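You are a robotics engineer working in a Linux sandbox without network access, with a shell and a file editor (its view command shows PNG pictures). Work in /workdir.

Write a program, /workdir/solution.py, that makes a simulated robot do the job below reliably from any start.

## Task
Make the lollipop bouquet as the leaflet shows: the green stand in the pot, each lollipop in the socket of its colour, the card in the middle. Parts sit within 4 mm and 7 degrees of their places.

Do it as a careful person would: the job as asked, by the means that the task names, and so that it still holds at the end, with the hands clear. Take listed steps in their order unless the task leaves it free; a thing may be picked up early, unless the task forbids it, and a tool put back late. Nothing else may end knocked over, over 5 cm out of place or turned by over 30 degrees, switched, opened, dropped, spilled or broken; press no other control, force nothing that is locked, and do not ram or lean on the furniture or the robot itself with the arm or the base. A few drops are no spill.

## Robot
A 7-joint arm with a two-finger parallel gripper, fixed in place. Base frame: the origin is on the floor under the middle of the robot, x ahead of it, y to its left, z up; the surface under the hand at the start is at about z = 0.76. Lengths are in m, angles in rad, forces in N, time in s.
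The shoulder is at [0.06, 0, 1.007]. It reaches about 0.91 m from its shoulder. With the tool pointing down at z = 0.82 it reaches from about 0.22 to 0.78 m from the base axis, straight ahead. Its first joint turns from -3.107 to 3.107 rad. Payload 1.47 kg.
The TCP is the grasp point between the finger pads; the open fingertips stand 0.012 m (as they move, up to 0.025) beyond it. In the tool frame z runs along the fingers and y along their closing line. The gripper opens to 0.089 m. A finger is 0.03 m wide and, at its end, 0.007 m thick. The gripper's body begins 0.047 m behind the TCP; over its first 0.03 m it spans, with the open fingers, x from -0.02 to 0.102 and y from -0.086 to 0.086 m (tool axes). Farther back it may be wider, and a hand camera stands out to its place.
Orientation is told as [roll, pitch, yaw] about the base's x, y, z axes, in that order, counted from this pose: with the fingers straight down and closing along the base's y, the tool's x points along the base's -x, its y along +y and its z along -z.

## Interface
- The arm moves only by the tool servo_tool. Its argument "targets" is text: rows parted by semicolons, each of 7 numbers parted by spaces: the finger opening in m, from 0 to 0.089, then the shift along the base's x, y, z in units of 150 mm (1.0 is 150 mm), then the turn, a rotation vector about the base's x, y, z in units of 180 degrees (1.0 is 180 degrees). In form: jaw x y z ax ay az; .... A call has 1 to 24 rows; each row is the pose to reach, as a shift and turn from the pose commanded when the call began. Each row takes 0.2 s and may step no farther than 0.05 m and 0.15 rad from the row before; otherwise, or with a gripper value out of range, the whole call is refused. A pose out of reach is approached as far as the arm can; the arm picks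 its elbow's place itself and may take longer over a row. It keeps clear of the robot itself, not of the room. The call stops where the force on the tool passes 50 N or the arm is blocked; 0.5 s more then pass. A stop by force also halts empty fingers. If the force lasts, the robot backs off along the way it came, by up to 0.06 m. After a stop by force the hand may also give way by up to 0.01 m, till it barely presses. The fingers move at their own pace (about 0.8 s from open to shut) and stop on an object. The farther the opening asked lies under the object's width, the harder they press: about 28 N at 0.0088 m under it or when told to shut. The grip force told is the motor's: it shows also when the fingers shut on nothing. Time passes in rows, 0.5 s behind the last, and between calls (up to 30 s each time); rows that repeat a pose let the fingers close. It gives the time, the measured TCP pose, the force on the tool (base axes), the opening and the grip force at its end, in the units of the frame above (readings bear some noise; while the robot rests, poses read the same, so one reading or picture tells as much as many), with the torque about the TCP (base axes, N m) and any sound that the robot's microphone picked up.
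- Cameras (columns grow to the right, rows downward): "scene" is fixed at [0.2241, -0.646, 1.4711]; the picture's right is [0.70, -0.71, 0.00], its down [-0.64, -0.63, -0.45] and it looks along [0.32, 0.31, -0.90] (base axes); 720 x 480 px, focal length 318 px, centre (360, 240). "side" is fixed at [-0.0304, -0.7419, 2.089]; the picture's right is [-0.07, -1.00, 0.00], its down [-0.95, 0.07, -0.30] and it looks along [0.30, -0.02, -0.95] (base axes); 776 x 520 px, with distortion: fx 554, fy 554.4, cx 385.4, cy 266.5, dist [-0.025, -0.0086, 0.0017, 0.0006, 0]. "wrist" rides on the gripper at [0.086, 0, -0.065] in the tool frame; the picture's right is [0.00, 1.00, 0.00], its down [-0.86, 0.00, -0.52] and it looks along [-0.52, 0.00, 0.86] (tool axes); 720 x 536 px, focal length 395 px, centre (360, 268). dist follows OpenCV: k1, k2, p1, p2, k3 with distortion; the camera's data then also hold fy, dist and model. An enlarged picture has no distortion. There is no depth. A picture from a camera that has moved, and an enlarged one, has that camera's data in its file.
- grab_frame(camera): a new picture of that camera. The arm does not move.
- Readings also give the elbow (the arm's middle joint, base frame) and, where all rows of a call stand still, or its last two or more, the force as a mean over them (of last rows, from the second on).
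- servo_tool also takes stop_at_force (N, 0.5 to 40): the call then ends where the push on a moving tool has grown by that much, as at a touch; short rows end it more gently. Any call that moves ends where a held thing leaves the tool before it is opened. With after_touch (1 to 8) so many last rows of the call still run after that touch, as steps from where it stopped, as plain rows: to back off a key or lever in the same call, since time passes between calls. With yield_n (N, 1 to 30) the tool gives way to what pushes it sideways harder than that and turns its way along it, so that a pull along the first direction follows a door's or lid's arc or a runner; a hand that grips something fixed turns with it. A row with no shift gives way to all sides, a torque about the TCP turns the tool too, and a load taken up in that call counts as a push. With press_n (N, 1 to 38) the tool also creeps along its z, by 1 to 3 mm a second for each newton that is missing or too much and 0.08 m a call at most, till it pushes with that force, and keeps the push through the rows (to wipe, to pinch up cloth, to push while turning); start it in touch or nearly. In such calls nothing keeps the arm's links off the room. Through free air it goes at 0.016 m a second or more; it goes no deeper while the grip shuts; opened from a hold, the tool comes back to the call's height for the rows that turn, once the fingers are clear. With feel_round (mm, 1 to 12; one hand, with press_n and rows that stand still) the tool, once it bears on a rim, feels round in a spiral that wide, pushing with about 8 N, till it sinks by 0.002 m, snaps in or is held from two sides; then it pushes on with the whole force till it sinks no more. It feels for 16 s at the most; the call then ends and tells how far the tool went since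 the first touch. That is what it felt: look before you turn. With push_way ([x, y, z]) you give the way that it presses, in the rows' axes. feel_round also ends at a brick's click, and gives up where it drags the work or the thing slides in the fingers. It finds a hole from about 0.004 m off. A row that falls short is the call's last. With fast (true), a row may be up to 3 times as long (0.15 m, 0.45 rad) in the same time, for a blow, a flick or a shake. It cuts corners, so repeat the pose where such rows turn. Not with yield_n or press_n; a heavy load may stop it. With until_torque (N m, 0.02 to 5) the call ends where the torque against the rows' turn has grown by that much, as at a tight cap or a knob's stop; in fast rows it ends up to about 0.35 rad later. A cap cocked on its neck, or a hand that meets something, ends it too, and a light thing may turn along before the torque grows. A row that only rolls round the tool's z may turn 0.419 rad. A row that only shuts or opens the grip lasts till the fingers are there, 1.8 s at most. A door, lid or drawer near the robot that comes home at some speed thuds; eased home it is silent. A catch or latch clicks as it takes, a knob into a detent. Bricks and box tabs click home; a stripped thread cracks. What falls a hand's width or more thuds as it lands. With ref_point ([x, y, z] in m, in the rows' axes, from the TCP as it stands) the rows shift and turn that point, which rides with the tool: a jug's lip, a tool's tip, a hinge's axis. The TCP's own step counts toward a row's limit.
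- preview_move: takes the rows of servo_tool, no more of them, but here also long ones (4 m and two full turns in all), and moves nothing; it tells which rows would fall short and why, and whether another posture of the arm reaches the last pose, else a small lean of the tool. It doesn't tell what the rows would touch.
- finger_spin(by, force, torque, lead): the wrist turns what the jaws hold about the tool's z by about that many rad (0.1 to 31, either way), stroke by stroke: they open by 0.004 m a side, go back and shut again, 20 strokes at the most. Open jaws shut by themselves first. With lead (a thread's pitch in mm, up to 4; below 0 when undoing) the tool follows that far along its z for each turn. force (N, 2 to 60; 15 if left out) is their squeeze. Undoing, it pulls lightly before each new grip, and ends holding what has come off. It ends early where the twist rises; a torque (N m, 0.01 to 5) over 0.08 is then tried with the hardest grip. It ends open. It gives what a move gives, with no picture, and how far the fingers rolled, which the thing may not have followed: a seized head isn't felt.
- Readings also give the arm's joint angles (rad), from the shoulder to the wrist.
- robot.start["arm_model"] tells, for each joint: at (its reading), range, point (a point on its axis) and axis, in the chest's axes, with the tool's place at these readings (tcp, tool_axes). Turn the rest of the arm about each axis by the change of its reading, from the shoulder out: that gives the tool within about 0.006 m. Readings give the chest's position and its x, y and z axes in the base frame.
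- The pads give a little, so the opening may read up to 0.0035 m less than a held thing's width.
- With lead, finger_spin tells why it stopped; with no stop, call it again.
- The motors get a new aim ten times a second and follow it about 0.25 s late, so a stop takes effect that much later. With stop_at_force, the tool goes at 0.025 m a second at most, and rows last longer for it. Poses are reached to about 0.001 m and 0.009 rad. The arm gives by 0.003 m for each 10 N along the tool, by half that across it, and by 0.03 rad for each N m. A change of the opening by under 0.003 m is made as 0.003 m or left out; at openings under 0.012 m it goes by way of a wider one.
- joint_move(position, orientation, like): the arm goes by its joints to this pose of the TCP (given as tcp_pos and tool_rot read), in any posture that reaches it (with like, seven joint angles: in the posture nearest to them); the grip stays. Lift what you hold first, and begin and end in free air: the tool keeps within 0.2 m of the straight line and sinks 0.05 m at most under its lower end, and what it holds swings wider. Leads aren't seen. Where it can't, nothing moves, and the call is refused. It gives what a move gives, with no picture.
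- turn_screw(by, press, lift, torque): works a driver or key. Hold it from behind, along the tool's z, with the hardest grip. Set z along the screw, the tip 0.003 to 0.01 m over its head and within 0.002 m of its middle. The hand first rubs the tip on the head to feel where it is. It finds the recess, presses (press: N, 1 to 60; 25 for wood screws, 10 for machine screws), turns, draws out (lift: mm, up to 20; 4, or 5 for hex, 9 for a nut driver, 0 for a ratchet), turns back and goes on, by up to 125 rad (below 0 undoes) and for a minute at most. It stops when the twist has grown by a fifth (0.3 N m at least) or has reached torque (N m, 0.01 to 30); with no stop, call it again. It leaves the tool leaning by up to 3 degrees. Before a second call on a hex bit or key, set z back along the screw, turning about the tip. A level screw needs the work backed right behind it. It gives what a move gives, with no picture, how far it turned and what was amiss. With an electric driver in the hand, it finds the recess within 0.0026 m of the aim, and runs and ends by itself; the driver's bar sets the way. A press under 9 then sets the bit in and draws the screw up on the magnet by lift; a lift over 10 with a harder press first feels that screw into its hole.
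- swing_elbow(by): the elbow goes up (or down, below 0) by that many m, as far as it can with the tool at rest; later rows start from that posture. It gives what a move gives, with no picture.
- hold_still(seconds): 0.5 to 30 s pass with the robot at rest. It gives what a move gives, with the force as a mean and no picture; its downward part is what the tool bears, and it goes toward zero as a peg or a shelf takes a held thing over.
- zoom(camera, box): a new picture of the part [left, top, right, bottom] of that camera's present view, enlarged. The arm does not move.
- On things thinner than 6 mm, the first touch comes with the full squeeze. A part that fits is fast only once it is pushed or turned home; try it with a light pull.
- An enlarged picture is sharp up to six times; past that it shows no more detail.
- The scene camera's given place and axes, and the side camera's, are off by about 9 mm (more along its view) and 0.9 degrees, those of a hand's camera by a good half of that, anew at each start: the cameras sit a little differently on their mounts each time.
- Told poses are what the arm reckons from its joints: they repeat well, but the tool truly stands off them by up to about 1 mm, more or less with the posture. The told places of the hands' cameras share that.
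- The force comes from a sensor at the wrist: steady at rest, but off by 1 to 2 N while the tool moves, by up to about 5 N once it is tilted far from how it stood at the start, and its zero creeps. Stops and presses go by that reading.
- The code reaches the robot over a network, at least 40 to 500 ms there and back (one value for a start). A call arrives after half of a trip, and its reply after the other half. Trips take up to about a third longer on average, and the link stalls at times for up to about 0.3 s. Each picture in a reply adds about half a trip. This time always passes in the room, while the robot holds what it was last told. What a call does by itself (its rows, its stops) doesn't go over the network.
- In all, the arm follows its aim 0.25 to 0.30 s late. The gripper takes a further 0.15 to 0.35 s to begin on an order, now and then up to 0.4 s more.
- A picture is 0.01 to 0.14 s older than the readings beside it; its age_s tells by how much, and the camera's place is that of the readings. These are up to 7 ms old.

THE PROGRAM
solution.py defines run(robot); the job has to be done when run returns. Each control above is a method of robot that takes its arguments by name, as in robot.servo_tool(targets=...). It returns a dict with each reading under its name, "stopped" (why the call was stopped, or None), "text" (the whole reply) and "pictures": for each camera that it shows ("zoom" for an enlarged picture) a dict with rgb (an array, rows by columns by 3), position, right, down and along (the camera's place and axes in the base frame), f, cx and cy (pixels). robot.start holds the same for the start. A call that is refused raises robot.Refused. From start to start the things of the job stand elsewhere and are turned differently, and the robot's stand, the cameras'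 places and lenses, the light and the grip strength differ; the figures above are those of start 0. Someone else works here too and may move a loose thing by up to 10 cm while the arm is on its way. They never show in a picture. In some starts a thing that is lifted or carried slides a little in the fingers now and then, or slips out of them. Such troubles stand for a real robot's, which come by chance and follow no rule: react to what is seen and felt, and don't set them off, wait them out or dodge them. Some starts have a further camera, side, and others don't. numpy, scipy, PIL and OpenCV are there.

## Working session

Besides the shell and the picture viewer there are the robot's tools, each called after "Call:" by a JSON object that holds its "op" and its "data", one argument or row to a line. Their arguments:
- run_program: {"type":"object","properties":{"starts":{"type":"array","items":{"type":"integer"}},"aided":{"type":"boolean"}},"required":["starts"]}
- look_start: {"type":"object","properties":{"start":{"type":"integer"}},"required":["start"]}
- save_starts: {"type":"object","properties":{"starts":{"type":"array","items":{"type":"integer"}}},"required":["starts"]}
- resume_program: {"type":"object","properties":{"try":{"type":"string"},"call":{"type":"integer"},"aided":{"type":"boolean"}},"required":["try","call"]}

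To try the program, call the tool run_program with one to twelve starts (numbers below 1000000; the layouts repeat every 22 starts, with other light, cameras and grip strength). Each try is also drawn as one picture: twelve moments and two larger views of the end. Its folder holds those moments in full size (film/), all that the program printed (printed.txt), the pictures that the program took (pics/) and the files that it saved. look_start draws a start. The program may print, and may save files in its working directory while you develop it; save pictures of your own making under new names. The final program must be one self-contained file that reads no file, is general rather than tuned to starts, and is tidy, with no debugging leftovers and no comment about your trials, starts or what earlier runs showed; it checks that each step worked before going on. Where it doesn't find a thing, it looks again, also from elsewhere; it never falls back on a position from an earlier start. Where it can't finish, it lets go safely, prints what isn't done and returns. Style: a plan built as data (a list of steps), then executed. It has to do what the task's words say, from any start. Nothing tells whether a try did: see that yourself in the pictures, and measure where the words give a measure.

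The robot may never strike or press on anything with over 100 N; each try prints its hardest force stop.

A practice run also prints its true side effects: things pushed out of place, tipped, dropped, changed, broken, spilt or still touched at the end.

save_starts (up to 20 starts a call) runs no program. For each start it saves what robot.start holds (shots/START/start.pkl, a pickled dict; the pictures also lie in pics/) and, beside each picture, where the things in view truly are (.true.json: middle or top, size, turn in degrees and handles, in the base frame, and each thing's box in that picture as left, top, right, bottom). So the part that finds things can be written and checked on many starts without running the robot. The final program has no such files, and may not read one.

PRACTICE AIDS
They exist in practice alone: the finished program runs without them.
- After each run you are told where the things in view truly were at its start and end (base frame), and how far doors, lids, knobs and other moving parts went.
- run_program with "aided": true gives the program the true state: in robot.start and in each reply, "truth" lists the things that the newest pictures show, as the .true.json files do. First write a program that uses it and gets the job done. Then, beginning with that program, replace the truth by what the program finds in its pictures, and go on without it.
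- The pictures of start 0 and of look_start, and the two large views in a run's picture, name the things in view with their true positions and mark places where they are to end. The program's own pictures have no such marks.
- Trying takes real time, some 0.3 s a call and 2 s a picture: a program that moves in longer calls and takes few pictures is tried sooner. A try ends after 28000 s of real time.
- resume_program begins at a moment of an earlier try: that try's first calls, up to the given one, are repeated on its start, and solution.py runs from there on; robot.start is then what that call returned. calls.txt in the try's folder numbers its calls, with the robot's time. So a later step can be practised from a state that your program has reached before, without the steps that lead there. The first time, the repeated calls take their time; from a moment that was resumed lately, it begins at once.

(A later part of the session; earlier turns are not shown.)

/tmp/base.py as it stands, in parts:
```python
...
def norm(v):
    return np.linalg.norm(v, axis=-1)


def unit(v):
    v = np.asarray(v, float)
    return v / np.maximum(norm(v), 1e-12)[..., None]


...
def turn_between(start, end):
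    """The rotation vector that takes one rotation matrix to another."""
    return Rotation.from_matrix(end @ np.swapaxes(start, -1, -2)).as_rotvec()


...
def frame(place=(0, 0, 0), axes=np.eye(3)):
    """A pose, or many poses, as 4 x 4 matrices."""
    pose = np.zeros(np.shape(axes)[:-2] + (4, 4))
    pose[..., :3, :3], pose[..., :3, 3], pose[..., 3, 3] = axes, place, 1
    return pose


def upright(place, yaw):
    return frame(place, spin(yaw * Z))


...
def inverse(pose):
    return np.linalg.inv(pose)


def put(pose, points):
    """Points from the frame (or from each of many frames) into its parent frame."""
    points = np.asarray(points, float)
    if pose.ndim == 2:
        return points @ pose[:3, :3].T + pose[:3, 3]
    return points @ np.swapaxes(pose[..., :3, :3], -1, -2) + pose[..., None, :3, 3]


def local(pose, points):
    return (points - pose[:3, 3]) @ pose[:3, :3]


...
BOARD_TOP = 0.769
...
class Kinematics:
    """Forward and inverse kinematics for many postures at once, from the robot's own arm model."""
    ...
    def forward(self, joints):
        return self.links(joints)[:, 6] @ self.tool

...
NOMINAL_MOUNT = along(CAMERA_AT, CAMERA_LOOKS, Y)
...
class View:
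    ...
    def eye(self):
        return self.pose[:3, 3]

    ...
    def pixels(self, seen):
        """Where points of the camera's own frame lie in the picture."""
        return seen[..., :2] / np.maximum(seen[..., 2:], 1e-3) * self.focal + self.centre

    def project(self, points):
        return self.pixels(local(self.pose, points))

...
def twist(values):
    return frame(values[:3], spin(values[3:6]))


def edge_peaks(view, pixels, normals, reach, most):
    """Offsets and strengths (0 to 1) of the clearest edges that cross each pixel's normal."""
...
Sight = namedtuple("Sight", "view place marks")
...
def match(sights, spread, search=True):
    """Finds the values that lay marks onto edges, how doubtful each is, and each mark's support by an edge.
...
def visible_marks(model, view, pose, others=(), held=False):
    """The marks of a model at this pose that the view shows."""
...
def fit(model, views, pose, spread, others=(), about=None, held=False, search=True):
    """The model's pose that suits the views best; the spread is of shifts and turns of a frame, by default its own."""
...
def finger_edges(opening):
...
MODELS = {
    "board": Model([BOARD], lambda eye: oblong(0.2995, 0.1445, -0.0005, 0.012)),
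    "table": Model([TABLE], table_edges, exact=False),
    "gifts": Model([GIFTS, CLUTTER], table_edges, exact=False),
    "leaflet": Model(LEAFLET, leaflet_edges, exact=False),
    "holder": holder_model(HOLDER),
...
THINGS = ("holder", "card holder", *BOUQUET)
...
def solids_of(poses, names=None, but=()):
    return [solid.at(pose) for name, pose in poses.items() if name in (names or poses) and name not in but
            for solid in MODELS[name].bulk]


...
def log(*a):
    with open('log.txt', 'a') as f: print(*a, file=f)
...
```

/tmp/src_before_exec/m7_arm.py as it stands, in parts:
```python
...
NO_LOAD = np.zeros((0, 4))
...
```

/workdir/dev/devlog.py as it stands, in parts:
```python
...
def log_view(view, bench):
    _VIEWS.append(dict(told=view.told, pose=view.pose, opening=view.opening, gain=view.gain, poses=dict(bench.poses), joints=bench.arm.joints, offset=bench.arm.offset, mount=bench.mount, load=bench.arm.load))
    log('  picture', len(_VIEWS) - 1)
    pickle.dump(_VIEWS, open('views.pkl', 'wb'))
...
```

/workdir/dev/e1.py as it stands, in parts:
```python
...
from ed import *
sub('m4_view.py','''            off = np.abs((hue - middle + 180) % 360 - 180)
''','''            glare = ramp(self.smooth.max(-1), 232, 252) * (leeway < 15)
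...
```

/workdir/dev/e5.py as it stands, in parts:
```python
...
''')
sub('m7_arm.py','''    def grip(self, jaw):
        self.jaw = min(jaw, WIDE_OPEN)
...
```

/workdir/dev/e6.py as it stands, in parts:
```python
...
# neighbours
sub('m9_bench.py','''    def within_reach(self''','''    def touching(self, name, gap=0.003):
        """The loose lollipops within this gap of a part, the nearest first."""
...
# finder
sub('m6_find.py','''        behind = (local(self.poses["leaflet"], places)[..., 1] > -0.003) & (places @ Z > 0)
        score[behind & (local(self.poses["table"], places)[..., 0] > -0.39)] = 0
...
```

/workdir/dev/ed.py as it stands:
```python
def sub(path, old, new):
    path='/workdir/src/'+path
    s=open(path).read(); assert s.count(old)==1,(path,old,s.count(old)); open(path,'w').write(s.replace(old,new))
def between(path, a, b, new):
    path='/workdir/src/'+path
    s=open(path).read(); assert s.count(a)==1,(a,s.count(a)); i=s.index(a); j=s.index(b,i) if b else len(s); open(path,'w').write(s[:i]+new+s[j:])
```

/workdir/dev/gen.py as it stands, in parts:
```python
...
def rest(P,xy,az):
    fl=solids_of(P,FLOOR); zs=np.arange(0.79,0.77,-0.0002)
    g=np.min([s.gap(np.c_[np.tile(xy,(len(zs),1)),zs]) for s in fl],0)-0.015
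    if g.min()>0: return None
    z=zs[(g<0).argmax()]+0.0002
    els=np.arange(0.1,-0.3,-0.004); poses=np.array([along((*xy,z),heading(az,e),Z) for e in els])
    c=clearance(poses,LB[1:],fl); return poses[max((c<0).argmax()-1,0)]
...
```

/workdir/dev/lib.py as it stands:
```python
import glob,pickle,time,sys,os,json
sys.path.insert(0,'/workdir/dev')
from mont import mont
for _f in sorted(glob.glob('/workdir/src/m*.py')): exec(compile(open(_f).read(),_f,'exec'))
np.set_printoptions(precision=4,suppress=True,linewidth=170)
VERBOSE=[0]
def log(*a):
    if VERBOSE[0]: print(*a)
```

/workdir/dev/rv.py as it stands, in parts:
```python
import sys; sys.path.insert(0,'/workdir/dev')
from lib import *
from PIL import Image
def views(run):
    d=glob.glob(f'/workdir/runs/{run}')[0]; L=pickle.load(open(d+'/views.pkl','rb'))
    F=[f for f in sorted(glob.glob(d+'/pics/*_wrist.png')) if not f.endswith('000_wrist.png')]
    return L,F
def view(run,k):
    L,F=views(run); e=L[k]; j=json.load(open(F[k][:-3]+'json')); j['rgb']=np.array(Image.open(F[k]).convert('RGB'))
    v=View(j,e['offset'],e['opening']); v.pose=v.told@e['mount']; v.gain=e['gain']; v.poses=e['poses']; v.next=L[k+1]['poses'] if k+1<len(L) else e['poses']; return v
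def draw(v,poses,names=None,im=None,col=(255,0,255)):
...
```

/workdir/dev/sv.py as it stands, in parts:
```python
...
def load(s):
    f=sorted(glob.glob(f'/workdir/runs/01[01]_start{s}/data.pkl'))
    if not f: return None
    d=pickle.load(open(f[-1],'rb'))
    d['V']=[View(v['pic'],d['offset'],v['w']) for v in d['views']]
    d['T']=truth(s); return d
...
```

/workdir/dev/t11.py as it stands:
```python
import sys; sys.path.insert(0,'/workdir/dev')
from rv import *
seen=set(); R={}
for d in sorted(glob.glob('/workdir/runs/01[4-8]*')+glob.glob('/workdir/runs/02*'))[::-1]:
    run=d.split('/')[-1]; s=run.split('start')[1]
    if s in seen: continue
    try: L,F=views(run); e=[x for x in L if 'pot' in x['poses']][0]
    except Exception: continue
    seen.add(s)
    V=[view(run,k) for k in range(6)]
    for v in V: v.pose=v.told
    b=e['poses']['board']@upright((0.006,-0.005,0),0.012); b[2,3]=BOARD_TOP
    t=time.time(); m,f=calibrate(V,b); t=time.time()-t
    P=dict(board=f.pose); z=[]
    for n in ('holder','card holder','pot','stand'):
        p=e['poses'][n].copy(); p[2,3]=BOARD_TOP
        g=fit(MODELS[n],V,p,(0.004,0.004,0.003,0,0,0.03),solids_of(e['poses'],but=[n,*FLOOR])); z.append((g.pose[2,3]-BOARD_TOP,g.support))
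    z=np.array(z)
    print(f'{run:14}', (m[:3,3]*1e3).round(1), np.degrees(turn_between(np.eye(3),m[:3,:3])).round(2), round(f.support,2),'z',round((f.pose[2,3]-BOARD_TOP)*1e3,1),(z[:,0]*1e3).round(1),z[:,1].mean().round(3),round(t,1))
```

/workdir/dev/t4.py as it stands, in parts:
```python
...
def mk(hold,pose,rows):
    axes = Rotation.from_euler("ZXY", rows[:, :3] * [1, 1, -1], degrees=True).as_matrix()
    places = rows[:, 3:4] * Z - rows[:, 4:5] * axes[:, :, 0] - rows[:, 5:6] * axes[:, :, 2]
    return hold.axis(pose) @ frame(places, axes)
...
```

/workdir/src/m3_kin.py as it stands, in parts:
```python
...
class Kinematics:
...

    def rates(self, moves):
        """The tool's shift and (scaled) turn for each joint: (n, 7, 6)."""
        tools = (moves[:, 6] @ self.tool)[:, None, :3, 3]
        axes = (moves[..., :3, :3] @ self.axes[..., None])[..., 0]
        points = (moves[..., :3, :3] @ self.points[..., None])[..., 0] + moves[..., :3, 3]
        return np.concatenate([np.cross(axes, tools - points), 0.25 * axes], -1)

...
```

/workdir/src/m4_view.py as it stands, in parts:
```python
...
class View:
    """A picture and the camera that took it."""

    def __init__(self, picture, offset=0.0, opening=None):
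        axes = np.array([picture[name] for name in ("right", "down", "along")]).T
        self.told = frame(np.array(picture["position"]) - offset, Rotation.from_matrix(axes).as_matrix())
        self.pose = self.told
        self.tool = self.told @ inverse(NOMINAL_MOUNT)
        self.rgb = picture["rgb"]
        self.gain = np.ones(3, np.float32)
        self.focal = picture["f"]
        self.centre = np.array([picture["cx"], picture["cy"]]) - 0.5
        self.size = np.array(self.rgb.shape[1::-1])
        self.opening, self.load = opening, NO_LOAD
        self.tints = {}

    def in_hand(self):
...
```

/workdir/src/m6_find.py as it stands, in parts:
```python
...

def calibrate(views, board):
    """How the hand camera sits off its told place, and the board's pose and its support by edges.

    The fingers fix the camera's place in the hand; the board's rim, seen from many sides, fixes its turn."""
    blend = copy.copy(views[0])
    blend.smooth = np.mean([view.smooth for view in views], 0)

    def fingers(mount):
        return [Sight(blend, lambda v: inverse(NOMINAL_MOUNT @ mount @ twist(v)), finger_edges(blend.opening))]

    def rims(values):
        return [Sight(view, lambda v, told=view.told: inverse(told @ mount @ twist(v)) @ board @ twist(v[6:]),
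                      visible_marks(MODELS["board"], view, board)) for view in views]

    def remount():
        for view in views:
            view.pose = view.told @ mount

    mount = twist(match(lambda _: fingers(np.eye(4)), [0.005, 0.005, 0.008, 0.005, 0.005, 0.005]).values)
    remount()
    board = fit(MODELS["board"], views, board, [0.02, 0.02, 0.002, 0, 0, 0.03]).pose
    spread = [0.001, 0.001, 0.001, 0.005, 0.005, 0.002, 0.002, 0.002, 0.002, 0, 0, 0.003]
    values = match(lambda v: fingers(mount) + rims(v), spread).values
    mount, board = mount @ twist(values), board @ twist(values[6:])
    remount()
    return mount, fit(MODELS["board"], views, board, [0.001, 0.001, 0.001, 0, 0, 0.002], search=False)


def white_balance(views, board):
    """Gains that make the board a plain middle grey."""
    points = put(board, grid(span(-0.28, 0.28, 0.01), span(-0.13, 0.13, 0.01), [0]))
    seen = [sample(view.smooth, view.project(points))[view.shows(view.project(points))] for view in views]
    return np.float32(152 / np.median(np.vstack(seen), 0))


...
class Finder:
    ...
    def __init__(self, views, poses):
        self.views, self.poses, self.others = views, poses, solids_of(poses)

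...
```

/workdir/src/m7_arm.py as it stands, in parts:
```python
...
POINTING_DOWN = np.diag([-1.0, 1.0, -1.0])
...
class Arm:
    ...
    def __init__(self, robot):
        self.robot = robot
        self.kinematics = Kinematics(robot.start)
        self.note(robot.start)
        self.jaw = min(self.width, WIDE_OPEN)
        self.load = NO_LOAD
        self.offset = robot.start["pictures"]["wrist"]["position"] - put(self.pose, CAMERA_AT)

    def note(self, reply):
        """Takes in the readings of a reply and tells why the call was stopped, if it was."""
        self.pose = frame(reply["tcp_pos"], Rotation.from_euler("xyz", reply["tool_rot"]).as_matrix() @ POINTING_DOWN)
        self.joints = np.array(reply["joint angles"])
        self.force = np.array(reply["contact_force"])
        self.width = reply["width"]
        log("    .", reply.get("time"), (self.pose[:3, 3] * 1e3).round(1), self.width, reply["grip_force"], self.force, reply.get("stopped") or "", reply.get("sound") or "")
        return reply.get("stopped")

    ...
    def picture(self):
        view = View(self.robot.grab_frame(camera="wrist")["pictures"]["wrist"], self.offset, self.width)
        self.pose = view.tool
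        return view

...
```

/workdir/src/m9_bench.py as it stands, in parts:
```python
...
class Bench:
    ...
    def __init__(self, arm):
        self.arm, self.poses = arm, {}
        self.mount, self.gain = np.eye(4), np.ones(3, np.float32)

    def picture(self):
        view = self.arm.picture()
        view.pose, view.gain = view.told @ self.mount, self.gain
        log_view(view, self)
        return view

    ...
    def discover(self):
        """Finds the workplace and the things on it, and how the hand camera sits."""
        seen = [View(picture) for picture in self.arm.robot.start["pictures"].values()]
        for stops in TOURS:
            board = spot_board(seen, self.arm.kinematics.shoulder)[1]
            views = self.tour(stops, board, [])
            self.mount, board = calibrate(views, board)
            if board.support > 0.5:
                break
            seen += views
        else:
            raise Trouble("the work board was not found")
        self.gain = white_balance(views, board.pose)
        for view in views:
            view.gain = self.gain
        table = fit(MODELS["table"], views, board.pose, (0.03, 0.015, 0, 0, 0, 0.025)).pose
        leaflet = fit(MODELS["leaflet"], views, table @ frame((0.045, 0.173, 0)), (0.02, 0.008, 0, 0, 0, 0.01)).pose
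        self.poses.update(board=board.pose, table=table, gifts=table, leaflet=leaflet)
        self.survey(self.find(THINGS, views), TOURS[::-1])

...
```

```bash
cd /workdir && for d in runs/020*; do f=$(ls $d/pics/*_wrist.json | sed -n 2p); python3 -c "
import json,sys; j=json.load(open('$f')); print('$d',{k:v for k,v in j.items() if k not in ('position','right','down','along')})"; done; ls shots | wc -l; python3 - <<'E'
import pickle,glob
for f in sorted(glob.glob('/workdir/shots/*/start.pkl')):
    p=pickle.load(open(f,'rb'))['pictures']['wrist']; print(f.split('/')[-2],{k:v for k,v in p.items() if k not in ('position','right','down','along','rgb')})
E
```

```text
runs/020_start22 {'f': 395.0, 'cx': 360.0, 'cy': 268.0, 'age_s': 0.046}
runs/020_start26 {'f': 395.0, 'cx': 360.0, 'cy': 268.0, 'age_s': 0.035}
runs/020_start27 {'f': 395.0, 'cx': 360.0, 'cy': 268.0, 'age_s': 0.025}
runs/020_start30 {'f': 395.0, 'cx': 360.0, 'cy': 268.0, 'age_s': 0.039}
runs/020_start47 {'f': 395.0, 'cx': 360.0, 'cy': 268.0, 'age_s': 0.024}
runs/020_start69 {'f': 395.0, 'cx': 360.0, 'cy': 268.0, 'age_s': 0.039}
12
0 {'f': 395.0, 'cx': 360.0, 'cy': 268.0, 'age_s': 0.107}
1 {'f': 395.0, 'cx': 360.0, 'cy': 268.0, 'age_s': 0.045}
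10 {'f': 395.0, 'cx': 360.0, 'cy': 268.0, 'age_s': 0.033}
11 {'f': 395.0, 'cx': 360.0, 'cy': 268.0, 'age_s': 0.023}
2 {'f': 395.0, 'cx': 360.0, 'cy': 268.0, 'age_s': 0.041}
3 {'f': 395.0, 'cx': 360.0, 'cy': 268.0, 'age_s': 0.104}
4 {'f': 395.0, 'cx': 360.0, 'cy': 268.0, 'age_s': 0.121}
5 {'f': 395.0, 'cx': 360.0, 'cy': 268.0, 'age_s': 0.03}
6 {'f': 395.0, 'cx': 360.0, 'cy': 268.0, 'age_s': 0.05}
7 {'f': 395.0, 'cx': 360.0, 'cy': 268.0, 'age_s': 0.025}
8 {'f': 395.0, 'cx': 360.0, 'cy': 268.0, 'age_s': 0.111}
9 {'f': 395.0, 'cx': 360.0, 'cy': 268.0, 'age_s': 0.04}
```

```bash
cd /workdir && cat > dev/t12.py <<'E'
import sys; sys.path.insert(0,'/workdir/dev')
from rv import *
def solve(run,free_f=False,tilt=False,k1=False,fing=False,pp=False):
    L,F=views(run); e=[x for x in L if 'pot' in x['poses']][0]
    V=[view(run,k) for k in range(6)]; m0=e['mount']; b0=e['poses']['board']
    x=np.zeros(16); free=np.array([1]*9+[tilt,tilt,1,free_f,k1,pp,pp],bool)
    def proj(v,x,pts):
        s=local(v.told@m0@twist(x),pts); u=s[:,:2]/s[:,2:]
        return u*(1+x[13]*(u**2).sum(1,keepdims=True))*395*(1+x[12])+v.centre+x[14:16]*400
    for reach in (6,4,3,3):
        obs=[]
        for v in V:
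            v.pose=v.told@m0@twist(x); B=b0@twist(x[6:12])
            marks=visible_marks(MODELS['board'],v,B,solids_of(e['poses'],THINGS))
            px=proj(v,x,put(B,marks[:,:3])); t=unit(proj(v,x,put(B,marks[:,:3]+1e-4*marks[:,3:]))-px); n=t[:,::-1]*[1,-1]
            pk,st=edge_peaks(v,px,n,reach,1); obs.append((v,marks,px+pk*n,n,st[:,0]))
        def res(y):
            z=x.copy(); z[free]=y; B=b0@twist(z[6:12])
            return np.concatenate([((proj(v,z,put(B,mk[:,:3]))-p)*n).sum(1)*s for v,mk,p,n,s in obs])
        r=least_squares(res,x[free],loss='cauchy',f_scale=0.5,x_scale=1e-3); x[free]=r.x
    m=m0@twist(x)
    print(run,(m[:3,3]*1e3).round(1), np.degrees(turn_between(np.eye(3),m[:3,:3])).round(2),'board',((b0@twist(x[6:12]))[:3,3]*1e3).round(1),np.degrees(x[9:11]).round(2),'f,k1,pp',x[12:].round(4),'med',np.median(np.abs(r.fun)).round(2),'p90',np.percentile(np.abs(r.fun),90).round(2))
for run in sys.argv[1:]:
    solve(run); solve(run,True); solve(run,True,True); solve(run,True,True,True,pp=True)
E
python3 dev/t12.py 020_start30 020_start69 017_start44 020_start22 018_start23
```

```text
020_start30 [-13.9   6.7   7.5] [ 0.47  0.97 -0.48] board [ 369.6 -487.1  767.4] [0. 0.] f,k1,pp [0. 0. 0. 0.] med 0.28 p90 2.29
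020_start30 [-13.8   6.8   9.9] [ 0.47  0.97 -0.48] board [ 369.5 -487.   767.9] [0. 0.] f,k1,pp [-0.0076  0.      0.      0.    ] med 0.26 p90 2.36
020_start30 [-11.5   8.7  12.4] [ 0.72  0.76 -0.43] board [ 368.5 -487.5  768.5] [0.37 0.16] f,k1,pp [-0.0148  0.      0.      0.    ] med 0.26 p90 1.95
020_start30 [-8.   4.1 23.1] [ 1.3   0.57 -0.43] board [ 368.6 -488.8  769.8] [0.16 0.21] f,k1,pp [-0.0418 -0.0078  0.0032 -0.0193] med 0.27 p90 1.43
020_start69 [ 5.4 -4.1  8.3] [-0.17 -0.21  0.86] board [ 360.6 -565.1  767.6] [0. 0.] f,k1,pp [0. 0. 0. 0.] med 0.31 p90 1.07
020_start69 [ 7.7 -7.   0.9] [-0.26 -0.22  1.08] board [ 359.3 -568.3  766.5] [0. 0.] f,k1,pp [0.0207 0.     0.     0.    ] med 0.31 p90 1.02
020_start69 [ 7.2 -6.8  2.9] [-0.33 -0.3   0.97] board [ 359.7 -567.3  766.9] [0.01 0.22] f,k1,pp [0.0148 0.     0.     0.    ] med 0.24 p90 1.02
020_start69 [11.3 -6.6 13.5] [ 0.37 -0.35  0.93] board [ 359.6 -567.1  768.3] [0.14 0.14] f,k1,pp [-0.0136 -0.0018  0.0098 -0.0137] med 0.21 p90 0.73
017_start44 [1.9 1.  0.2] [0.25 0.25 0.03] board [ 400.2 -527.2  767.9] [0. 0.] f,k1,pp [0. 0. 0. 0.] med 0.27 p90 1.05
017_start44 [ 2.2  0.1 -2.7] [0.19 0.21 0.01] board [ 400.5 -527.6  767.3] [0. 0.] f,k1,pp [0.0087 0.     0.     0.    ] med 0.25 p90 0.85
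017_start44 [1.9 3.8 3.4] [0.63 0.27 0.04] board [ 399.9 -527.2  768.4] [0.54 0.04] f,k1,pp [-0.0098  0.      0.      0.    ] med 0.24 p90 0.69
017_start44 [2.6 3.8 3.4] [0.83 0.28 0.03] board [ 400.2 -527.4  768.3] [0.5  0.01] f,k1,pp [-0.0066 -0.0056  0.0021 -0.003 ] med 0.22 p90 0.67
020_start22 [0.7 3.7 5.8] [0.09 0.13 0.13] board [ 400.8 -526.5  768.7] [0. 0.] f,k1,pp [0. 0. 0. 0.] med 0.2 p90 0.56
020_start22 [0.7 3.5 4.1] [0.08 0.13 0.12] board [ 400.9 -526.6  768.4] [0. 0.] f,k1,pp [0.0048 0.     0.     0.    ] med 0.2 p90 0.56
020_start22 [0.6 4.4 6. ] [0.21 0.14 0.12] board [ 400.8 -526.5  768.7] [ 0.25 -0.  ] f,k1,pp [-0.0008  0.      0.      0.    ] med 0.17 p90 0.52
020_start22 [2.2 4.7 5. ] [0.23 0.17 0.11] board [ 400.9 -526.6  768.6] [ 0.26 -0.03] f,k1,pp [ 0.0029 -0.0016  0.0047  0.0007] med 0.16 p90 0.48
018_start23 [1.2 5.7 7. ] [ 0.34 -0.57  0.19] board [ 372.9 -554.1  770.6] [0. 0.] f,k1,pp [0. 0. 0. 0.] med 0.18 p90 0.54
018_start23 [1.2 5.7 7.3] [ 0.34 -0.57  0.19] board [ 372.9 -554.1  770.6] [0. 0.] f,k1,pp [-0.0007  0.      0.      0.    ] med 0.18 p90 0.53
018_start23 [0.9 5.8 7.9] [ 0.37 -0.52  0.21] board [ 372.9 -554.1  770.9] [ 0.16 -0.12] f,k1,pp [-0.0032  0.      0.      0.    ] med 0.14 p90 0.46
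018_start23 [0.4 6.5 7.3] [ 0.38 -0.54  0.22] board [ 372.9 -554.2  770.9] [ 0.23 -0.11] f,k1,pp [-0.0011 -0.0009 -0.0017  0.0021] med 0.14 p90 0.46
```

```bash
cd /workdir && cat > dev/t13.py <<'E'
import sys; sys.path.insert(0,'/workdir/dev')
from rv import *
import re
for d in sorted(sum((glob.glob('/workdir/runs/'+a) for a in sys.argv[1:]),[])):
    run=d.split('/')[-1]; L,F=views(run); last=None; out=[]; prev=''
    for l in open(d+'/log.txt'):
        if l.startswith('    .'): last=np.array([float(x) for x in l.split('[')[1].split(']')[0].split()]); kind='s'
        if l.startswith('jump off'): kind='j'
        if l.startswith('  picture'):
            k=int(l.split()[1]); tool=L[k]['told']@inverse(NOMINAL_MOUNT); age=json.load(open(F[k][:-3]+'json'))['age_s']
            out.append((kind,norm(tool[:3,3]*1e3-last),age))
    print(run,' '.join(f'{a}{b:.1f}/{c:.2f}' for a,b,c in out[:6]),'| j',np.percentile([b for a,b,c in out if a=='j'],[50,100]).round(1),'s',np.percentile([b for a,b,c in out if a=='s'],[50,90,100]).round(1))
E
python3 dev/t13.py '020*' '018*' 017_start44; head -12 runs/020_start30/calls.txt | cut -c1-150;  head -12 runs/020_start22/calls.txt | cut -c1-150
```

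```text
017_start44 j0.8/0.05 j1.1/0.03 j0.9/0.05 j1.1/0.04 j0.8/0.05 j0.6/0.05 | j [0.9 1.8] s [0.6 1.  1.2]
018_start23 j1.0/0.04 j0.8/0.02 j1.7/0.02 j0.9/0.04 j1.0/0.04 j0.8/0.02 | j [0.7 1.7] s [0.5 0.8 1.1]
018_start25 j0.9/0.04 j0.9/0.02 j1.5/0.02 j0.6/0.04 j0.7/0.04 j0.6/0.04 | j [0.7 1.5] s [0.6 0.9 1.2]
018_start28 j0.7/0.02 j0.8/0.04 j0.9/0.03 j0.6/0.02 j0.8/0.03 j0.6/0.02 | j [0.7 1.2] s [0.5 0.7 1. ]
018_start3 j0.7/0.08 j0.3/0.08 j0.5/0.09 j0.9/0.09 j1.0/0.10 j1.2/0.08 | j [0.7 2.3] s [0.5 0.7 0.9]
018_start47 j1.1/0.04 j0.6/0.05 j2.1/0.04 j0.9/0.02 j0.4/0.02 j0.7/0.03 | j [0.8 2.8] s [0.7 1.  1.2]
018_start9 j0.7/0.02 j0.7/0.05 j1.3/0.05 j0.8/0.03 j1.2/0.03 j1.3/0.02 | j [1.  1.4] s [0.8 1.1 1.2]
020_start22 j0.8/0.05 j0.8/0.05 j0.8/0.02 j1.0/0.03 j0.5/0.04 j0.9/0.03 | j [0.8 1.3] s [0.7 1.1 1.6]
020_start26 j1.0/0.04 j1.2/0.02 j1.4/0.03 j1.5/0.02 j0.9/0.02 j0.5/0.04 | j [0.7 1.5] s [0.6 0.9 1.2]
020_start27 j0.9/0.03 j0.6/0.03 j1.7/0.04 j0.4/0.04 j0.5/0.02 j1.4/0.02 | j [0.8 1.7] s [0.5 0.7 1. ]
020_start30 j1.0/0.04 j0.8/0.03 j1.0/0.03 j0.9/0.04 j1.5/0.04 j1.1/0.04 | j [0.9 2.1] s [0.7 1.  1.4]
020_start47 j1.0/0.02 j0.7/0.04 j1.7/0.04 j1.1/0.05 j0.7/0.04 j0.9/0.03 | j [0.8 1.8] s [0.7 1.  1.3]
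020_start69 j0.8/0.04 j0.5/0.05 j1.1/0.02 j1.3/0.03 j0.6/0.04 j0.9/0.02 | j [0.8 1.4] s [0.6 0.9 1.1]
1 4.5 s joint_move
2 6.6 s joint_move
3 6.8 s grab_frame
4 8.3 s joint_move
5 10.1 s joint_move
6 10.3 s grab_frame
7 11.7 s joint_move
8 11.9 s grab_frame
9 14.1 s joint_move
10 14.3 s grab_frame
11 17.1 s joint_move
12 18.6 s joint_move
1 4.4 s joint_move
2 4.6 s grab_frame
3 6.9 s joint_move
4 8.8 s joint_move
5 8.9 s grab_frame
6 11.0 s joint_move
7 11.2 s grab_frame
8 12.6 s joint_move
9 12.7 s grab_frame
10 15.1 s joint_move
11 16.6 s joint_move
12 16.8 s grab_frame
```

```bash
cd /workdir && cat > dev/t14.py <<'E'
import sys; sys.path.insert(0,'/workdir/dev')
from rv import *
run=sys.argv[1]; bx,by=map(float,sys.argv[2:4])
L,F=views(run); e=[x for x in L if 'pot' in x['poses']][0]; P=e['poses']
B=upright((bx,by,BOARD_TOP),np.radians(-135))
H=B@frame((-0.1905,0,0))
for k in list(range(6))+list(map(int,sys.argv[4:])):
    v=view(run,k); v.pose=v.told@e['mount']; m=e['mount']
    for it in range(2):
        def sights(values):
            return [Sight(v,lambda w:inverse(v.told@m@twist(w))@B, visible_marks(MODELS['board'],v,B,solids_of(P,THINGS))),
                    Sight(v,lambda w:inverse(NOMINAL_MOUNT@e['mount']), finger_edges(v.opening))][:1]
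        r=match(sights,[0.003,0.003,0.003,0.01,0.01,0.01]); m=m@twist(r.values); v.pose=v.told@m
    print(k,(m[:3,3]*1e3).round(1), np.degrees(turn_between(np.eye(3),m[:3,:3])).round(2),r.support.mean().round(2),(r.doubt*1e3).round(1),L[k]['joints'].round(1))
blend=view(run,0); blend.smooth=np.mean([view(run,k).smooth for k in range(6)],0)
m=np.eye(4)
for it in range(2):
    r=match(lambda _:[Sight(blend,lambda w:inverse(NOMINAL_MOUNT@m@twist(w)),finger_edges(blend.opening))],[0.005,0.005,0.008,0.005,0.005,0.005]); m=m@twist(r.values)
    print('fingers',(m[:3,3]*1e3).round(1), np.degrees(turn_between(np.eye(3),m[:3,:3])).round(2),r.support.mean().round(2))
E
python3 dev/t14.py 020_start30 0.364 -0.491; python3 dev/t14.py 020_start69 0.364 -0.562;  python3 dev/t14.py 020_start22 0.400 -0.527
```

```text
0 [-4.9  5.2  4.7] [ 0.29  0.49 -0.23] 0.98 [1.4 2.3 1.  5.3 3.6 1.6] [-0.6 -0.5  0.2  2.5 -0.4  0.4  0.4]
1 [-3.9  5.5  5.9] [0.26 0.47 0.07] 0.96 [1.3 2.4 0.7 5.4 3.2 1.2] [-0.6  0.4 -0.   1.3  0.1  1.3 -0.1]
2 [-4.7  7.8  5.9] [0.6  0.64 0.11] 0.95 [1.2 0.9 0.2 2.  1.9 0.9] [-0.9  0.3 -0.   1.3 -0.1  1.3  0.1]
3 [-4.5  6.2  6.1] [0.43 0.61 0.08] 0.95 [1.2 2.  0.3 4.4 2.7 1.3] [-1.2  0.5 -0.1  1.1 -0.   1.3  0. ]
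4 [-4.9  5.9  7.1] [ 0.31  0.12 -0.4 ] 0.95 [1.8 1.6 1.  3.9 3.5 1. ] [-1.8 -0.4  0.4  2.5  1.2  0.4 -1. ]
5 [-5.4  4.3  5.4] [ 0.24 -0.09 -0.3 ] 0.96 [1.4 0.9 0.5 2.1 2.5 0.7] [-1.6 -0.6  0.4  2.5  1.1  0.9 -1.7]
fingers [-3.   4.7  5.2] [0.19 0.04 0.38] 0.95
fingers [-2.9  5.   5.1] [0.37 0.02 0.41] 0.96
0 [-0.1 -2.9  6.7] [-0.16 -0.29  0.27] 0.98 [1.2 2.3 1.  5.2 2.9 1.2] [-0.7 -0.4  0.2  2.5 -0.5  0.3  0.5]
1 [ 0.5 -3.3  7.1] [-0.29 -0.15  0.46] 0.97 [1.2 2.5 0.7 5.5 3.  1.2] [-0.6  0.6 -0.   1.   0.   1.4 -0. ]
2 [ 1.  -1.6  7. ] [-0.05 -0.12  0.52] 0.96 [1.2 0.9 0.2 2.1 2.  0.8] [-0.9  0.6 -0.1  0.9 -0.1  1.5  0.1]
3 [ 0.5 -2.8  6.9] [-0.16 -0.05  0.44] 0.96 [1.4 1.8 0.4 4.1 3.  1.2] [-1.2  0.5 -0.1  1.1 -0.1  1.2  0.1]
4 [ 1.  -3.3  7.9] [-0.2  -0.4   0.24] 0.97 [1.7 1.6 1.  3.8 3.4 0.9] [-1.3 -0.2 -0.1  2.3  0.9  0.2 -0.8]
5 [-0.1 -3.7  6.7] [-0.29 -0.28  0.25] 0.97 [1.1 1.6 0.6 3.6 1.8 0.7] [-1.4 -0.5  0.4  2.6  0.9  0.3 -0.7]
fingers [ 0.3 -2.8  7.9] [-0.01 -0.04  0.18] 0.91
fingers [ 0.5 -2.8  7.9] [-0.03 -0.1   0.21] 0.91
0 [1.6 3.4 5.8] [-0.01  0.21  0.14] 0.98 [1.4 2.2 1.1 5.1 3.3 1.3] [-0.6 -0.3  0.2  2.4 -0.5  0.4  0.5]
1 [2.3 3.5 4.9] [0.03 0.02 0.17] 0.97 [1.2 2.4 0.6 5.4 3.  1.1] [-0.6  0.5  0.   1.   0.1  1.4 -0. ]
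2 [1.6 3.9 5.4] [0.11 0.13 0.19] 0.96 [1.3 1.  0.2 2.3 2.  1. ] [-0.9  0.5 -0.   1.1 -0.1  1.4  0. ]
3 [1.9 2.5 5.7] [-0.06  0.13  0.23] 0.96 [1.3 2.  0.4 4.4 2.9 1.6] [-1.2  0.7 -0.   0.8 -0.   1.5  0. ]
4 [1.6 2.8 6.1] [0.06 0.1  0.05] 0.96 [1.8 1.6 1.2 3.9 3.4 1.1] [-1.  -0.3 -0.4  2.5  0.6  0.2 -0.6]
5 [1.6 2.5 5.1] [-0.09  0.03  0.11] 0.97 [1.3 0.8 0.4 1.8 2.4 0.7] [-0.8 -0.4 -0.3  2.5  0.7  0.6 -1.4]
fingers [1.1 3.1 5.5] [0.06 0.03 0.09] 0.98
fingers [1.1 3.1 5.5] [0.11 0.03 0.09] 0.98
```

```bash
cd /workdir && cat > dev/t15.py <<'E'
import sys; sys.path.insert(0,'/workdir/dev')
from rv import *
start=pickle.load(open('/workdir/shots/0/start.pkl','rb')); K=Kinematics(start)
def solve(run,sig):
    L,F=views(run); e=[x for x in L if 'pot' in x['poses']][0]
    ks=list(range(6))
    V=[view(run,k) for k in ks]; m0=e['mount']; b0=e['poses']['board']
    for v,k in zip(V,ks): v.q=L[k]['joints']
    blend=view(run,0); blend.smooth=np.mean([v.smooth for v in V],0)
    spread=np.array([.003]*3+[.01]*3+[.003,.003,.002,1e-6,1e-6,.005]+[1e-6]+[sig]*5+[1e-6])
    x=np.zeros(19)
    def cam(v,x): return K.forward(v.q+x[12:])[0]@inverse(K.forward(v.q)[0])@v.told@m0@twist(x)
    for reach in (7,4,3,3):
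        obs=[]
        for v in V:
            v.pose=cam(v,x); B=b0@twist(x[6:12])
            marks=visible_marks(MODELS['board'],v,B,solids_of(e['poses'],THINGS))
            px=v.project(put(B,marks[:,:3])); t=unit(v.project(put(B,marks[:,:3]+1e-4*marks[:,3:]))-px); n=t[:,::-1]*[1,-1]
            pk,st=edge_peaks(v,px,n,reach,1); obs.append((v,marks,px+pk*n,n,st[:,0]))
        fm=finger_edges(blend.opening); fp=lambda x,p: blend.pixels(put(inverse(NOMINAL_MOUNT@m0@twist(x)),p))
        px=fp(x,fm[:,:3]); t=unit(fp(x,fm[:,:3]+1e-4*fm[:,3:])-px); fn=t[:,::-1]*[1,-1]; pk,fs=edge_peaks(blend,px,fn,3,1); ft=px+pk*fn
        def res(z):
            B=b0@twist(z[6:12])
            return np.concatenate([((v.pixels(put(inverse(cam(v,z))@B,mk[:,:3]))-p)*n).sum(1)*s for v,mk,p,n,s in obs]+[((fp(z,fm[:,:3])-ft)*fn).sum(1)*fs[:,0],0.5*z/spread])
        r=least_squares(res,x,loss='cauchy',f_scale=0.5,x_scale=spread); x=r.x
    m=m0@twist(x)
    off=[ (K.forward(v.q+x[12:])[0]-K.forward(v.q)[0])[:3,3]*1e3 for v in V]
    print(run,(m[:3,3]*1e3).round(1), np.degrees(turn_between(np.eye(3),m[:3,:3])).round(2),'board',((b0@twist(x[6:12]))[:3,3]*1e3).round(1),'dq',(x[13:18]*1e3).round(1),'med',np.median(np.abs(r.fun)).round(2),'p90',np.percentile(np.abs(r.fun),90).round(2),norm(np.array(off)).round(1))
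for run in sys.argv[1:]:
    solve(run,1e-6); solve(run,0.003)
E
python3 dev/t15.py 020_start30 020_start69 017_start44 020_start22 018_start23 020_start27 016_start1
```

```text
020_start30 [-4.3  5.4  5.1] [0.56 0.61 0.23] board [ 364.7 -493.2  768.9] dq [ 0. -0.  0. -0.  0.] med 0.37 p90 3.02 [0. 0. 0. 0. 0. 0.]
020_start30 [-3.4  5.6  4.9] [0.71 0.22 0.25] board [ 362.3 -492.3  768.4] dq [-0.8  0.5  2.6 -7.   3.7] med 0.14 p90 0.47 [2.1 2.2 2.2 2.2 2.1 2.7]
020_start69 [ 0.9 -3.1  8.1] [-0.2  -0.26  0.34] board [ 363.4 -562.8  767.7] dq [ 0. -0. -0. -0.  0.] med 0.21 p90 1.61 [0. 0. 0. 0. 0. 0.]
020_start69 [ 1.4 -3.1  8.1] [-0.2  -0.42  0.48] board [ 361.1 -564.1  769.1] dq [-2.3 -4.5  0.8 -3.5 -0.2] med 0.13 p90 0.42 [2.3 3.4 3.4 3.5 2.6 2.3]
017_start44 [ 1.9  1.5 -0.8] [0.29 0.31 0.09] board [ 399.8 -527.6  768.5] dq [ 0. -0.  0. -0.  0.] med 0.25 p90 0.99 [0. 0. 0. 0. 0. 0.]
017_start44 [ 2.1  1.5 -0.9] [0.29 0.22 0.11] board [ 398.5 -527.4  767.8] dq [ 1.7 -0.8 -0.8 -2.   1.7] med 0.18 p90 0.48 [0.9 1.3 1.2 1.3 0.6 0.7]
020_start22 [1.  3.  5.6] [0.04 0.1  0.12] board [ 400.9 -526.7  768.7] dq [ 0. -0.  0. -0.  0.] med 0.18 p90 0.54 [0. 0. 0. 0. 0. 0.]
020_start22 [1.  3.1 5.5] [0.08 0.1  0.13] board [ 400.9 -526.2  768.4] dq [-0.2  0.5  0.8 -0.4  0.6] med 0.15 p90 0.42 [0.6 0.5 0.5 0.4 0.7 0.7]
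018_start23 [1.  5.  7.5] [ 0.28 -0.56  0.17] board [ 373.2 -554.2  770.2] dq [ 0. -0.  0.  0.  0.] med 0.19 p90 0.5 [0. 0. 0. 0. 0. 0.]
018_start23 [0.9 5.1 7.5] [ 0.38 -0.5   0.17] board [ 372.7 -553.8  768.5] dq [ 0.4 -0.2  2.8  0.7 -0.9] med 0.12 p90 0.42 [1.6 1.4 1.4 1.5 1.7 1.6]
020_start27 [4.7 0.  1.7] [ 0.38 -0.5  -0.12] board [ 323.1 -603.9  769.6] dq [-0. -0. -0.  0. -0.] med 0.19 p90 0.53 [0. 0. 0. 0. 0. 0.]
020_start27 [ 4.5 -0.1  1.8] [ 0.3  -0.42 -0.12] board [ 322.6 -603.9  768.8] dq [ 1.9 -0.8 -0.8  1.2 -0.8] med 0.13 p90 0.4 [0.5 0.9 0.9 1.  0.9 0.6]
016_start1 [-2.  -3.3 -1.1] [-0.35  0.24  0.24] board [ 372.7 -554.   769.2] dq [0. 0. 0. 0. 0.] med 0.23 p90 0.64 [0. 0. 0. 0. 0. 0.]
016_start1 [-2.2 -3.2 -1.1] [-0.29  0.31  0.16] board [ 372.8 -553.7  768.2] dq [ 1.6 -1.1  0.3  2.5 -0.1] med 0.13 p90 0.35 [1.  1.2 1.2 1.2 1.2 0.9]
```

```bash
cd /workdir && cp -r src src_bak_020 && cat > dev/e7.py <<'E'
from ed import *
sub('m3_kin.py','''    def rates(self, moves):''','''    def drift(self, joints, errors):
        """How the hand stands off its told pose if the joints' readings have these errors."""
        true, told = self.forward([joints + errors, joints])
        return true @ inverse(told)

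    def rates(self, moves):''')
between('m4_view.py','    def __init__(self, picture, offset=0.0, opening=None):','        self.rgb = picture','''    def __init__(self, picture, offset=0.0, opening=None, joints=None):
        axes = np.array([picture[name] for name in ("right", "down", "along")]).T
        self.told = frame(np.array(picture["position"]) - offset, Rotation.from_matrix(axes).as_matrix())
        self.correct(np.eye(4), np.eye(4))
''')
sub('m4_view.py','''        self.opening, self.load = opening, NO_LOAD
        self.tints = {}
''','''        self.opening, self.joints, self.load = opening, joints, NO_LOAD
        self.tints = {}

    def correct(self, drift, mount):
        """Takes in how the hand stands off its told pose, and the camera off its told place in the hand."""
        self.pose, self.tool = drift @ self.told @ mount, drift @ self.told @ inverse(NOMINAL_MOUNT)
''')
between('m6_find.py','def calibrate(views, board):','def white_balance','''def calibrate(views, board, kinematics):
    """How the hand camera sits off its told place, the errors of the joints' readings, and the board's fit.

    The fingers fix the camera's place in the hand; the board's rim, seen from many sides, fixes the rest."""
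    blend = copy.copy(views[0])
    blend.smooth = np.mean([view.smooth for view in views], 0)

    def fingers(mount):
        return Sight(blend, lambda v: inverse(NOMINAL_MOUNT @ mount @ twist(v)), finger_edges(blend.opening))

    def rim(view):
        def place(v):
            camera = kinematics.drift(view.joints, errors + v[12:]) @ view.told @ mount @ twist(v)
            return inverse(camera) @ board @ twist(v[6:])
        return Sight(view, place, visible_marks(MODELS["board"], view, board))

    def refit_board(spread):
        for view in views:
            view.correct(kinematics.drift(view.joints, errors), mount)
        return fit(MODELS["board"], views, board, spread)

    mount = twist(match(lambda _: [fingers(np.eye(4))], [0.005, 0.005, 0.008, 0.005, 0.005, 0.005]).values)
    errors = np.zeros(7)
    board = refit_board([0.02, 0.02, 0, 0, 0, 0.03]).pose
    spread = np.r_[[0.001] * 3, 0.005, 0.005, 0.003, 0.002, 0.002, 0, 0, 0, 0.003, 0, [0.002] * 5, 0]
    for _ in range(3):
        values = match(lambda _: [fingers(mount), *map(rim, views)], spread).values
        mount, board, errors = mount @ twist(values), board @ twist(values[6:]), errors + values[12:]
    return mount, errors, refit_board([0.001, 0.001, 0.001, 0, 0, 0.002])


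''')
sub('m7_arm.py','''        self.note(robot.start)
''','''        self.mount, self.errors = np.eye(4), np.zeros(7)
        self.note(robot.start)
''')
sub('m7_arm.py','''        self.pose = frame(reply["tcp_pos"], Rotation.from_euler("xyz", reply["tool_rot"]).as_matrix() @ POINTING_DOWN)
        self.joints = np.array(reply["joint angles"])
''','''        told = frame(reply["tcp_pos"], Rotation.from_euler("xyz", reply["tool_rot"]).as_matrix() @ POINTING_DOWN)
        self.joints = np.array(reply["joint angles"])
        self.pose = self.kinematics.drift(self.joints, self.errors) @ told
''')
sub('m7_arm.py','''self.offset, self.width)
''','''self.offset, self.width, self.joints)
        view.correct(self.kinematics.drift(self.joints, self.errors), self.mount)
''')
sub('m9_bench.py','''        self.mount, self.gain = np.eye(4), np.ones(3, np.float32)''','''        self.gain = np.ones(3, np.float32)''')
sub('m9_bench.py','''        view.pose, view.gain = view.told @ self.mount, self.gain''','''        view.gain = self.gain''')
sub('m9_bench.py','''            self.mount, board = calibrate(views, board)''','''            self.arm.mount, self.arm.errors, board = calibrate(views, board, self.arm.kinematics)
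            log("calibrated", round(board.support, 2), (self.arm.errors * 1e3).round(1))''')
E
cd dev && python3 e7.py && cd .. && sed -i 's/mount=bench.mount,/mount=bench.arm.mount, errors=bench.arm.errors,/' dev/devlog.py && python3 - <<'E'
s=open('/workdir/dev/rv.py').read()
s=s.replace("v=View(j,e['offset'],e['opening']); v.pose=v.told@e['mount'];","v=View(j,e['offset'],e['opening'],e['joints']); v.correct(KIN.drift(e['joints'],e.get('errors',0)),e['mount']);")
s=s.replace("def views(run):","KIN=Kinematics(pickle.load(open('/workdir/shots/0/start.pkl','rb')))\ndef views(run):")
open('/workdir/dev/rv.py','w').write(s)
s=open('/workdir/dev/t11.py').read()
s=s.replace("m,f=calibrate(V,b)","m,q,f=calibrate(V,b,KIN)").replace("round(t,1))","round(t,1),(q[1:6]*1e3).round(1))").replace("v.pose=v.told","v.correct(np.eye(4),np.eye(4))")
open('/workdir/dev/t11.py','w').write(s)
E
python3 dev/t11.py; python3 - <<'E'
import pickle,glob
for f in sorted(glob.glob('/workdir/shots/*/start.pkl'))[:12]:
    p=pickle.load(open(f,'rb')); print(p['chest position'],p['chest axes'][0], p['arm_model']['point'][1])
E
```

```text
020_start69    [ 1.4 -3.1  8. ] [-0.19 -0.43  0.47] 0.94 z 0.0 [0.2 0.2 0.3 0.2] 0.877 0.9 [-2.2 -4.4  0.9 -3.6 -0.2]
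020_start47    [ 0.8 -3.1 -4.5] [-0.28  0.07  0.44] 0.88 z -0.0 [ 0.1 -0.5 -0.1 -0.4] 0.798 0.8 [-1.3  1.2  2.4  0.3 -1.8]
020_start30    [-3.4  5.6  4.9] [0.69 0.21 0.24] 0.91 z -0.0 [-0.3 -0.2  0.   0.1] 0.829 0.8 [-2.2 -0.1  2.9 -6.9  3.9]
020_start27    [ 4.5 -0.2  1.8] [ 0.28 -0.41 -0.13] 0.89 z -0.0 [-0.3  0.2  0.   0.3] 0.828 0.8 [ 1.7 -0.7 -1.   1.2 -0.8]
020_start26    [ 0.9 -4.   4.5] [-0.45 -0.28  0.36] 0.9 z -0.0 [-0.1 -0.1  0.2  0.4] 0.855 0.8 [-1.8 -0.3  0.5  1.3 -1.3]
020_start22    [1.  3.1 5.5] [0.06 0.09 0.12] 0.89 z -0.0 [ 0.1 -0.2  0.3  0.1] 0.855 0.8 [-0.9  0.2  0.5 -0.4  0.9]
018_start9     [-3.4  1.  -5.4] [-0.54 -0.39 -0.16] 0.94 z 0.0 [ 0.1 -0.2  0.  -0.1] 0.878 0.8 [ 1.4  1.1 -1.2  0.1  1.1]
018_start3     [ 3.6  1.2 -6.1] [0.17 0.07 0.34] 0.89 z 0.0 [ 0.1 -0.7 -0.1 -0.4] 0.81 0.8 [-0.4 -0.5  0.7  0.1 -0.6]
018_start28    [-2.7  0.6  0.9] [-0.65 -0.07  0.03] 0.91 z -0.0 [-0.  -0.6 -0.1  0.1] 0.839 0.8 [-4.6  2.6  4.  -2.7 -1.4]
018_start25    [ 3.3 -4.4  1.3] [ 0.36 -0.06 -0.42] 0.91 z -0.0 [ 0.  -0.1  0.   0.2] 0.846 0.8 [-1.2  0.7  0.5 -1.1 -0. ]
018_start23    [0.8 5.1 7.5] [ 0.35 -0.5   0.16] 0.92 z 0.0 [-0.1 -0.3  0.1  0.3] 0.856 0.8 [-0.4 -0.4  2.7  0.8 -0.9]
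017_start8     [-3.7 -2.1  0.6] [-0.37  0.01 -0.28] 0.88 z -0.1 [-0.3 -0.2 -0.4 -0.1] 0.821 0.8 [-1.9  0.5  0.8 -0.4 -0.2]
017_start7     [ 4.4 -0.1 -0.1] [-0.09 -0.32 -0.32] 0.88 z -0.0 [-0.   0.3  0.3  0.1] 0.87 0.8 [ 0.8 -1.7 -0.3  0.4  1. ]
017_start44    [ 2.1  1.4 -0.9] [0.26 0.21 0.1 ] 0.87 z -0.0 [-0.3 -0.4 -0.1  0.2] 0.795 0.8 [-0.3 -0.8 -0.7 -2.1  1.8]
017_start11    [3.7 5.3 4.7] [-0.03 -0.01 -0.12] 0.9 z -0.0 [-0.1 -0.6  0.1 -0.1] 0.844 0.8 [-1.6  0.1  1.1  0.3 -0.2]
017_start10    [ 2.6 -0.8 11. ] [-0.06  0.47  0.16] 0.89 z -0.0 [-0.2 -0.5 -0.2 -0.2] 0.812 0.8 [ 0.5 -0.7 -0.8 -0.3  0.6]
016_start6     [  5.5  -2.3 -11.6] [-0.11  0.58  0.27] 0.93 z -0.0 [0.1 0.1 0.2 0.2] 0.856 0.8 [-2.1 -0.9  0.1  0.6 -0.8]
016_start5     [ 3.5 -0.4  7.1] [ 0.21 -0.04  0.4 ] 0.88 z -0.0 [-0.4  0.2 -0.1  0.1] 0.83 0.8 [-2.  -0.8  1.7 -0.1  0.7]
016_start1     [-2.2 -3.3 -1.1] [-0.31  0.31  0.16] 0.92 z -0.0 [ 0.  -0.2  0.2  0.1] 0.854 0.8 [-0.2 -1.5  0.9  2.4 -0.2]
015_start4     [ 2.4 -4.3  4.9] [-0.18 -0.03  0.29] 0.91 z 0.0 [-0.2 -0.3 -0.   0.1] 0.86 0.8 [-1.5  0.8  1.6  0.1 -1.9]
015_start2     [ 0.2  5.4 -6.7] [-0.12  0.07 -0.34] 0.88 z -0.0 [-0.  -0.1  0.3  0.2] 0.864 0.8 [-1.1 -1.5  1.6  0.5  0.3]
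014_start0     [ 6.  -2.9 10.9] [ 0.43  0.12 -0.29] 0.87 z -0.0 [0.1 0.3 0.6 0.3] 0.844 0.8 [-1.5 -0.2  0.  -0.6 -0.1]
[0.0001, -0.0, 1.0069] [1.0, 0.0, 0.0] [0.06, 0.0, 0.0]
[-0.0, -0.0001, 1.0069] [1.0, 0.0, 0.0] [0.06, 0.0, 0.0]
[-0.0002, 0.0, 1.0069] [1.0, 0.0, 0.0] [0.06, 0.0, 0.0]
[-0.0, 0.0, 1.0071] [1.0, 0.0002, 0.0] [0.06, 0.0, 0.0]
[-0.0001, -0.0, 1.0071] [1.0, 0.0002, 0.0] [0.06, 0.0, 0.0]
[-0.0, -0.0002, 1.0068] [1.0, 0.0, 0.0] [0.06, 0.0, 0.0]
[0.0001, 0.0, 1.007] [1.0, 0.0002, 0.0] [0.06, 0.0, 0.0]
[-0.0002, 0.0001, 1.0071] [1.0, 0.0002, 0.0] [0.06, 0.0, 0.0]
[-0.0001, -0.0001, 1.007] [1.0, 0.0002, 0.0] [0.06, 0.0, 0.0]
[0.0001, 0.0002, 1.007] [1.0, 0.0002, 0.0] [0.06, 0.0, 0.0]
[0.0001, -0.0002, 1.007] [1.0, 0.0, 0.0] [0.06, 0.0, 0.0]
[0.0002, -0.0002, 1.007] [1.0, 0.0, 0.0] [0.06, 0.0, 0.0]
```

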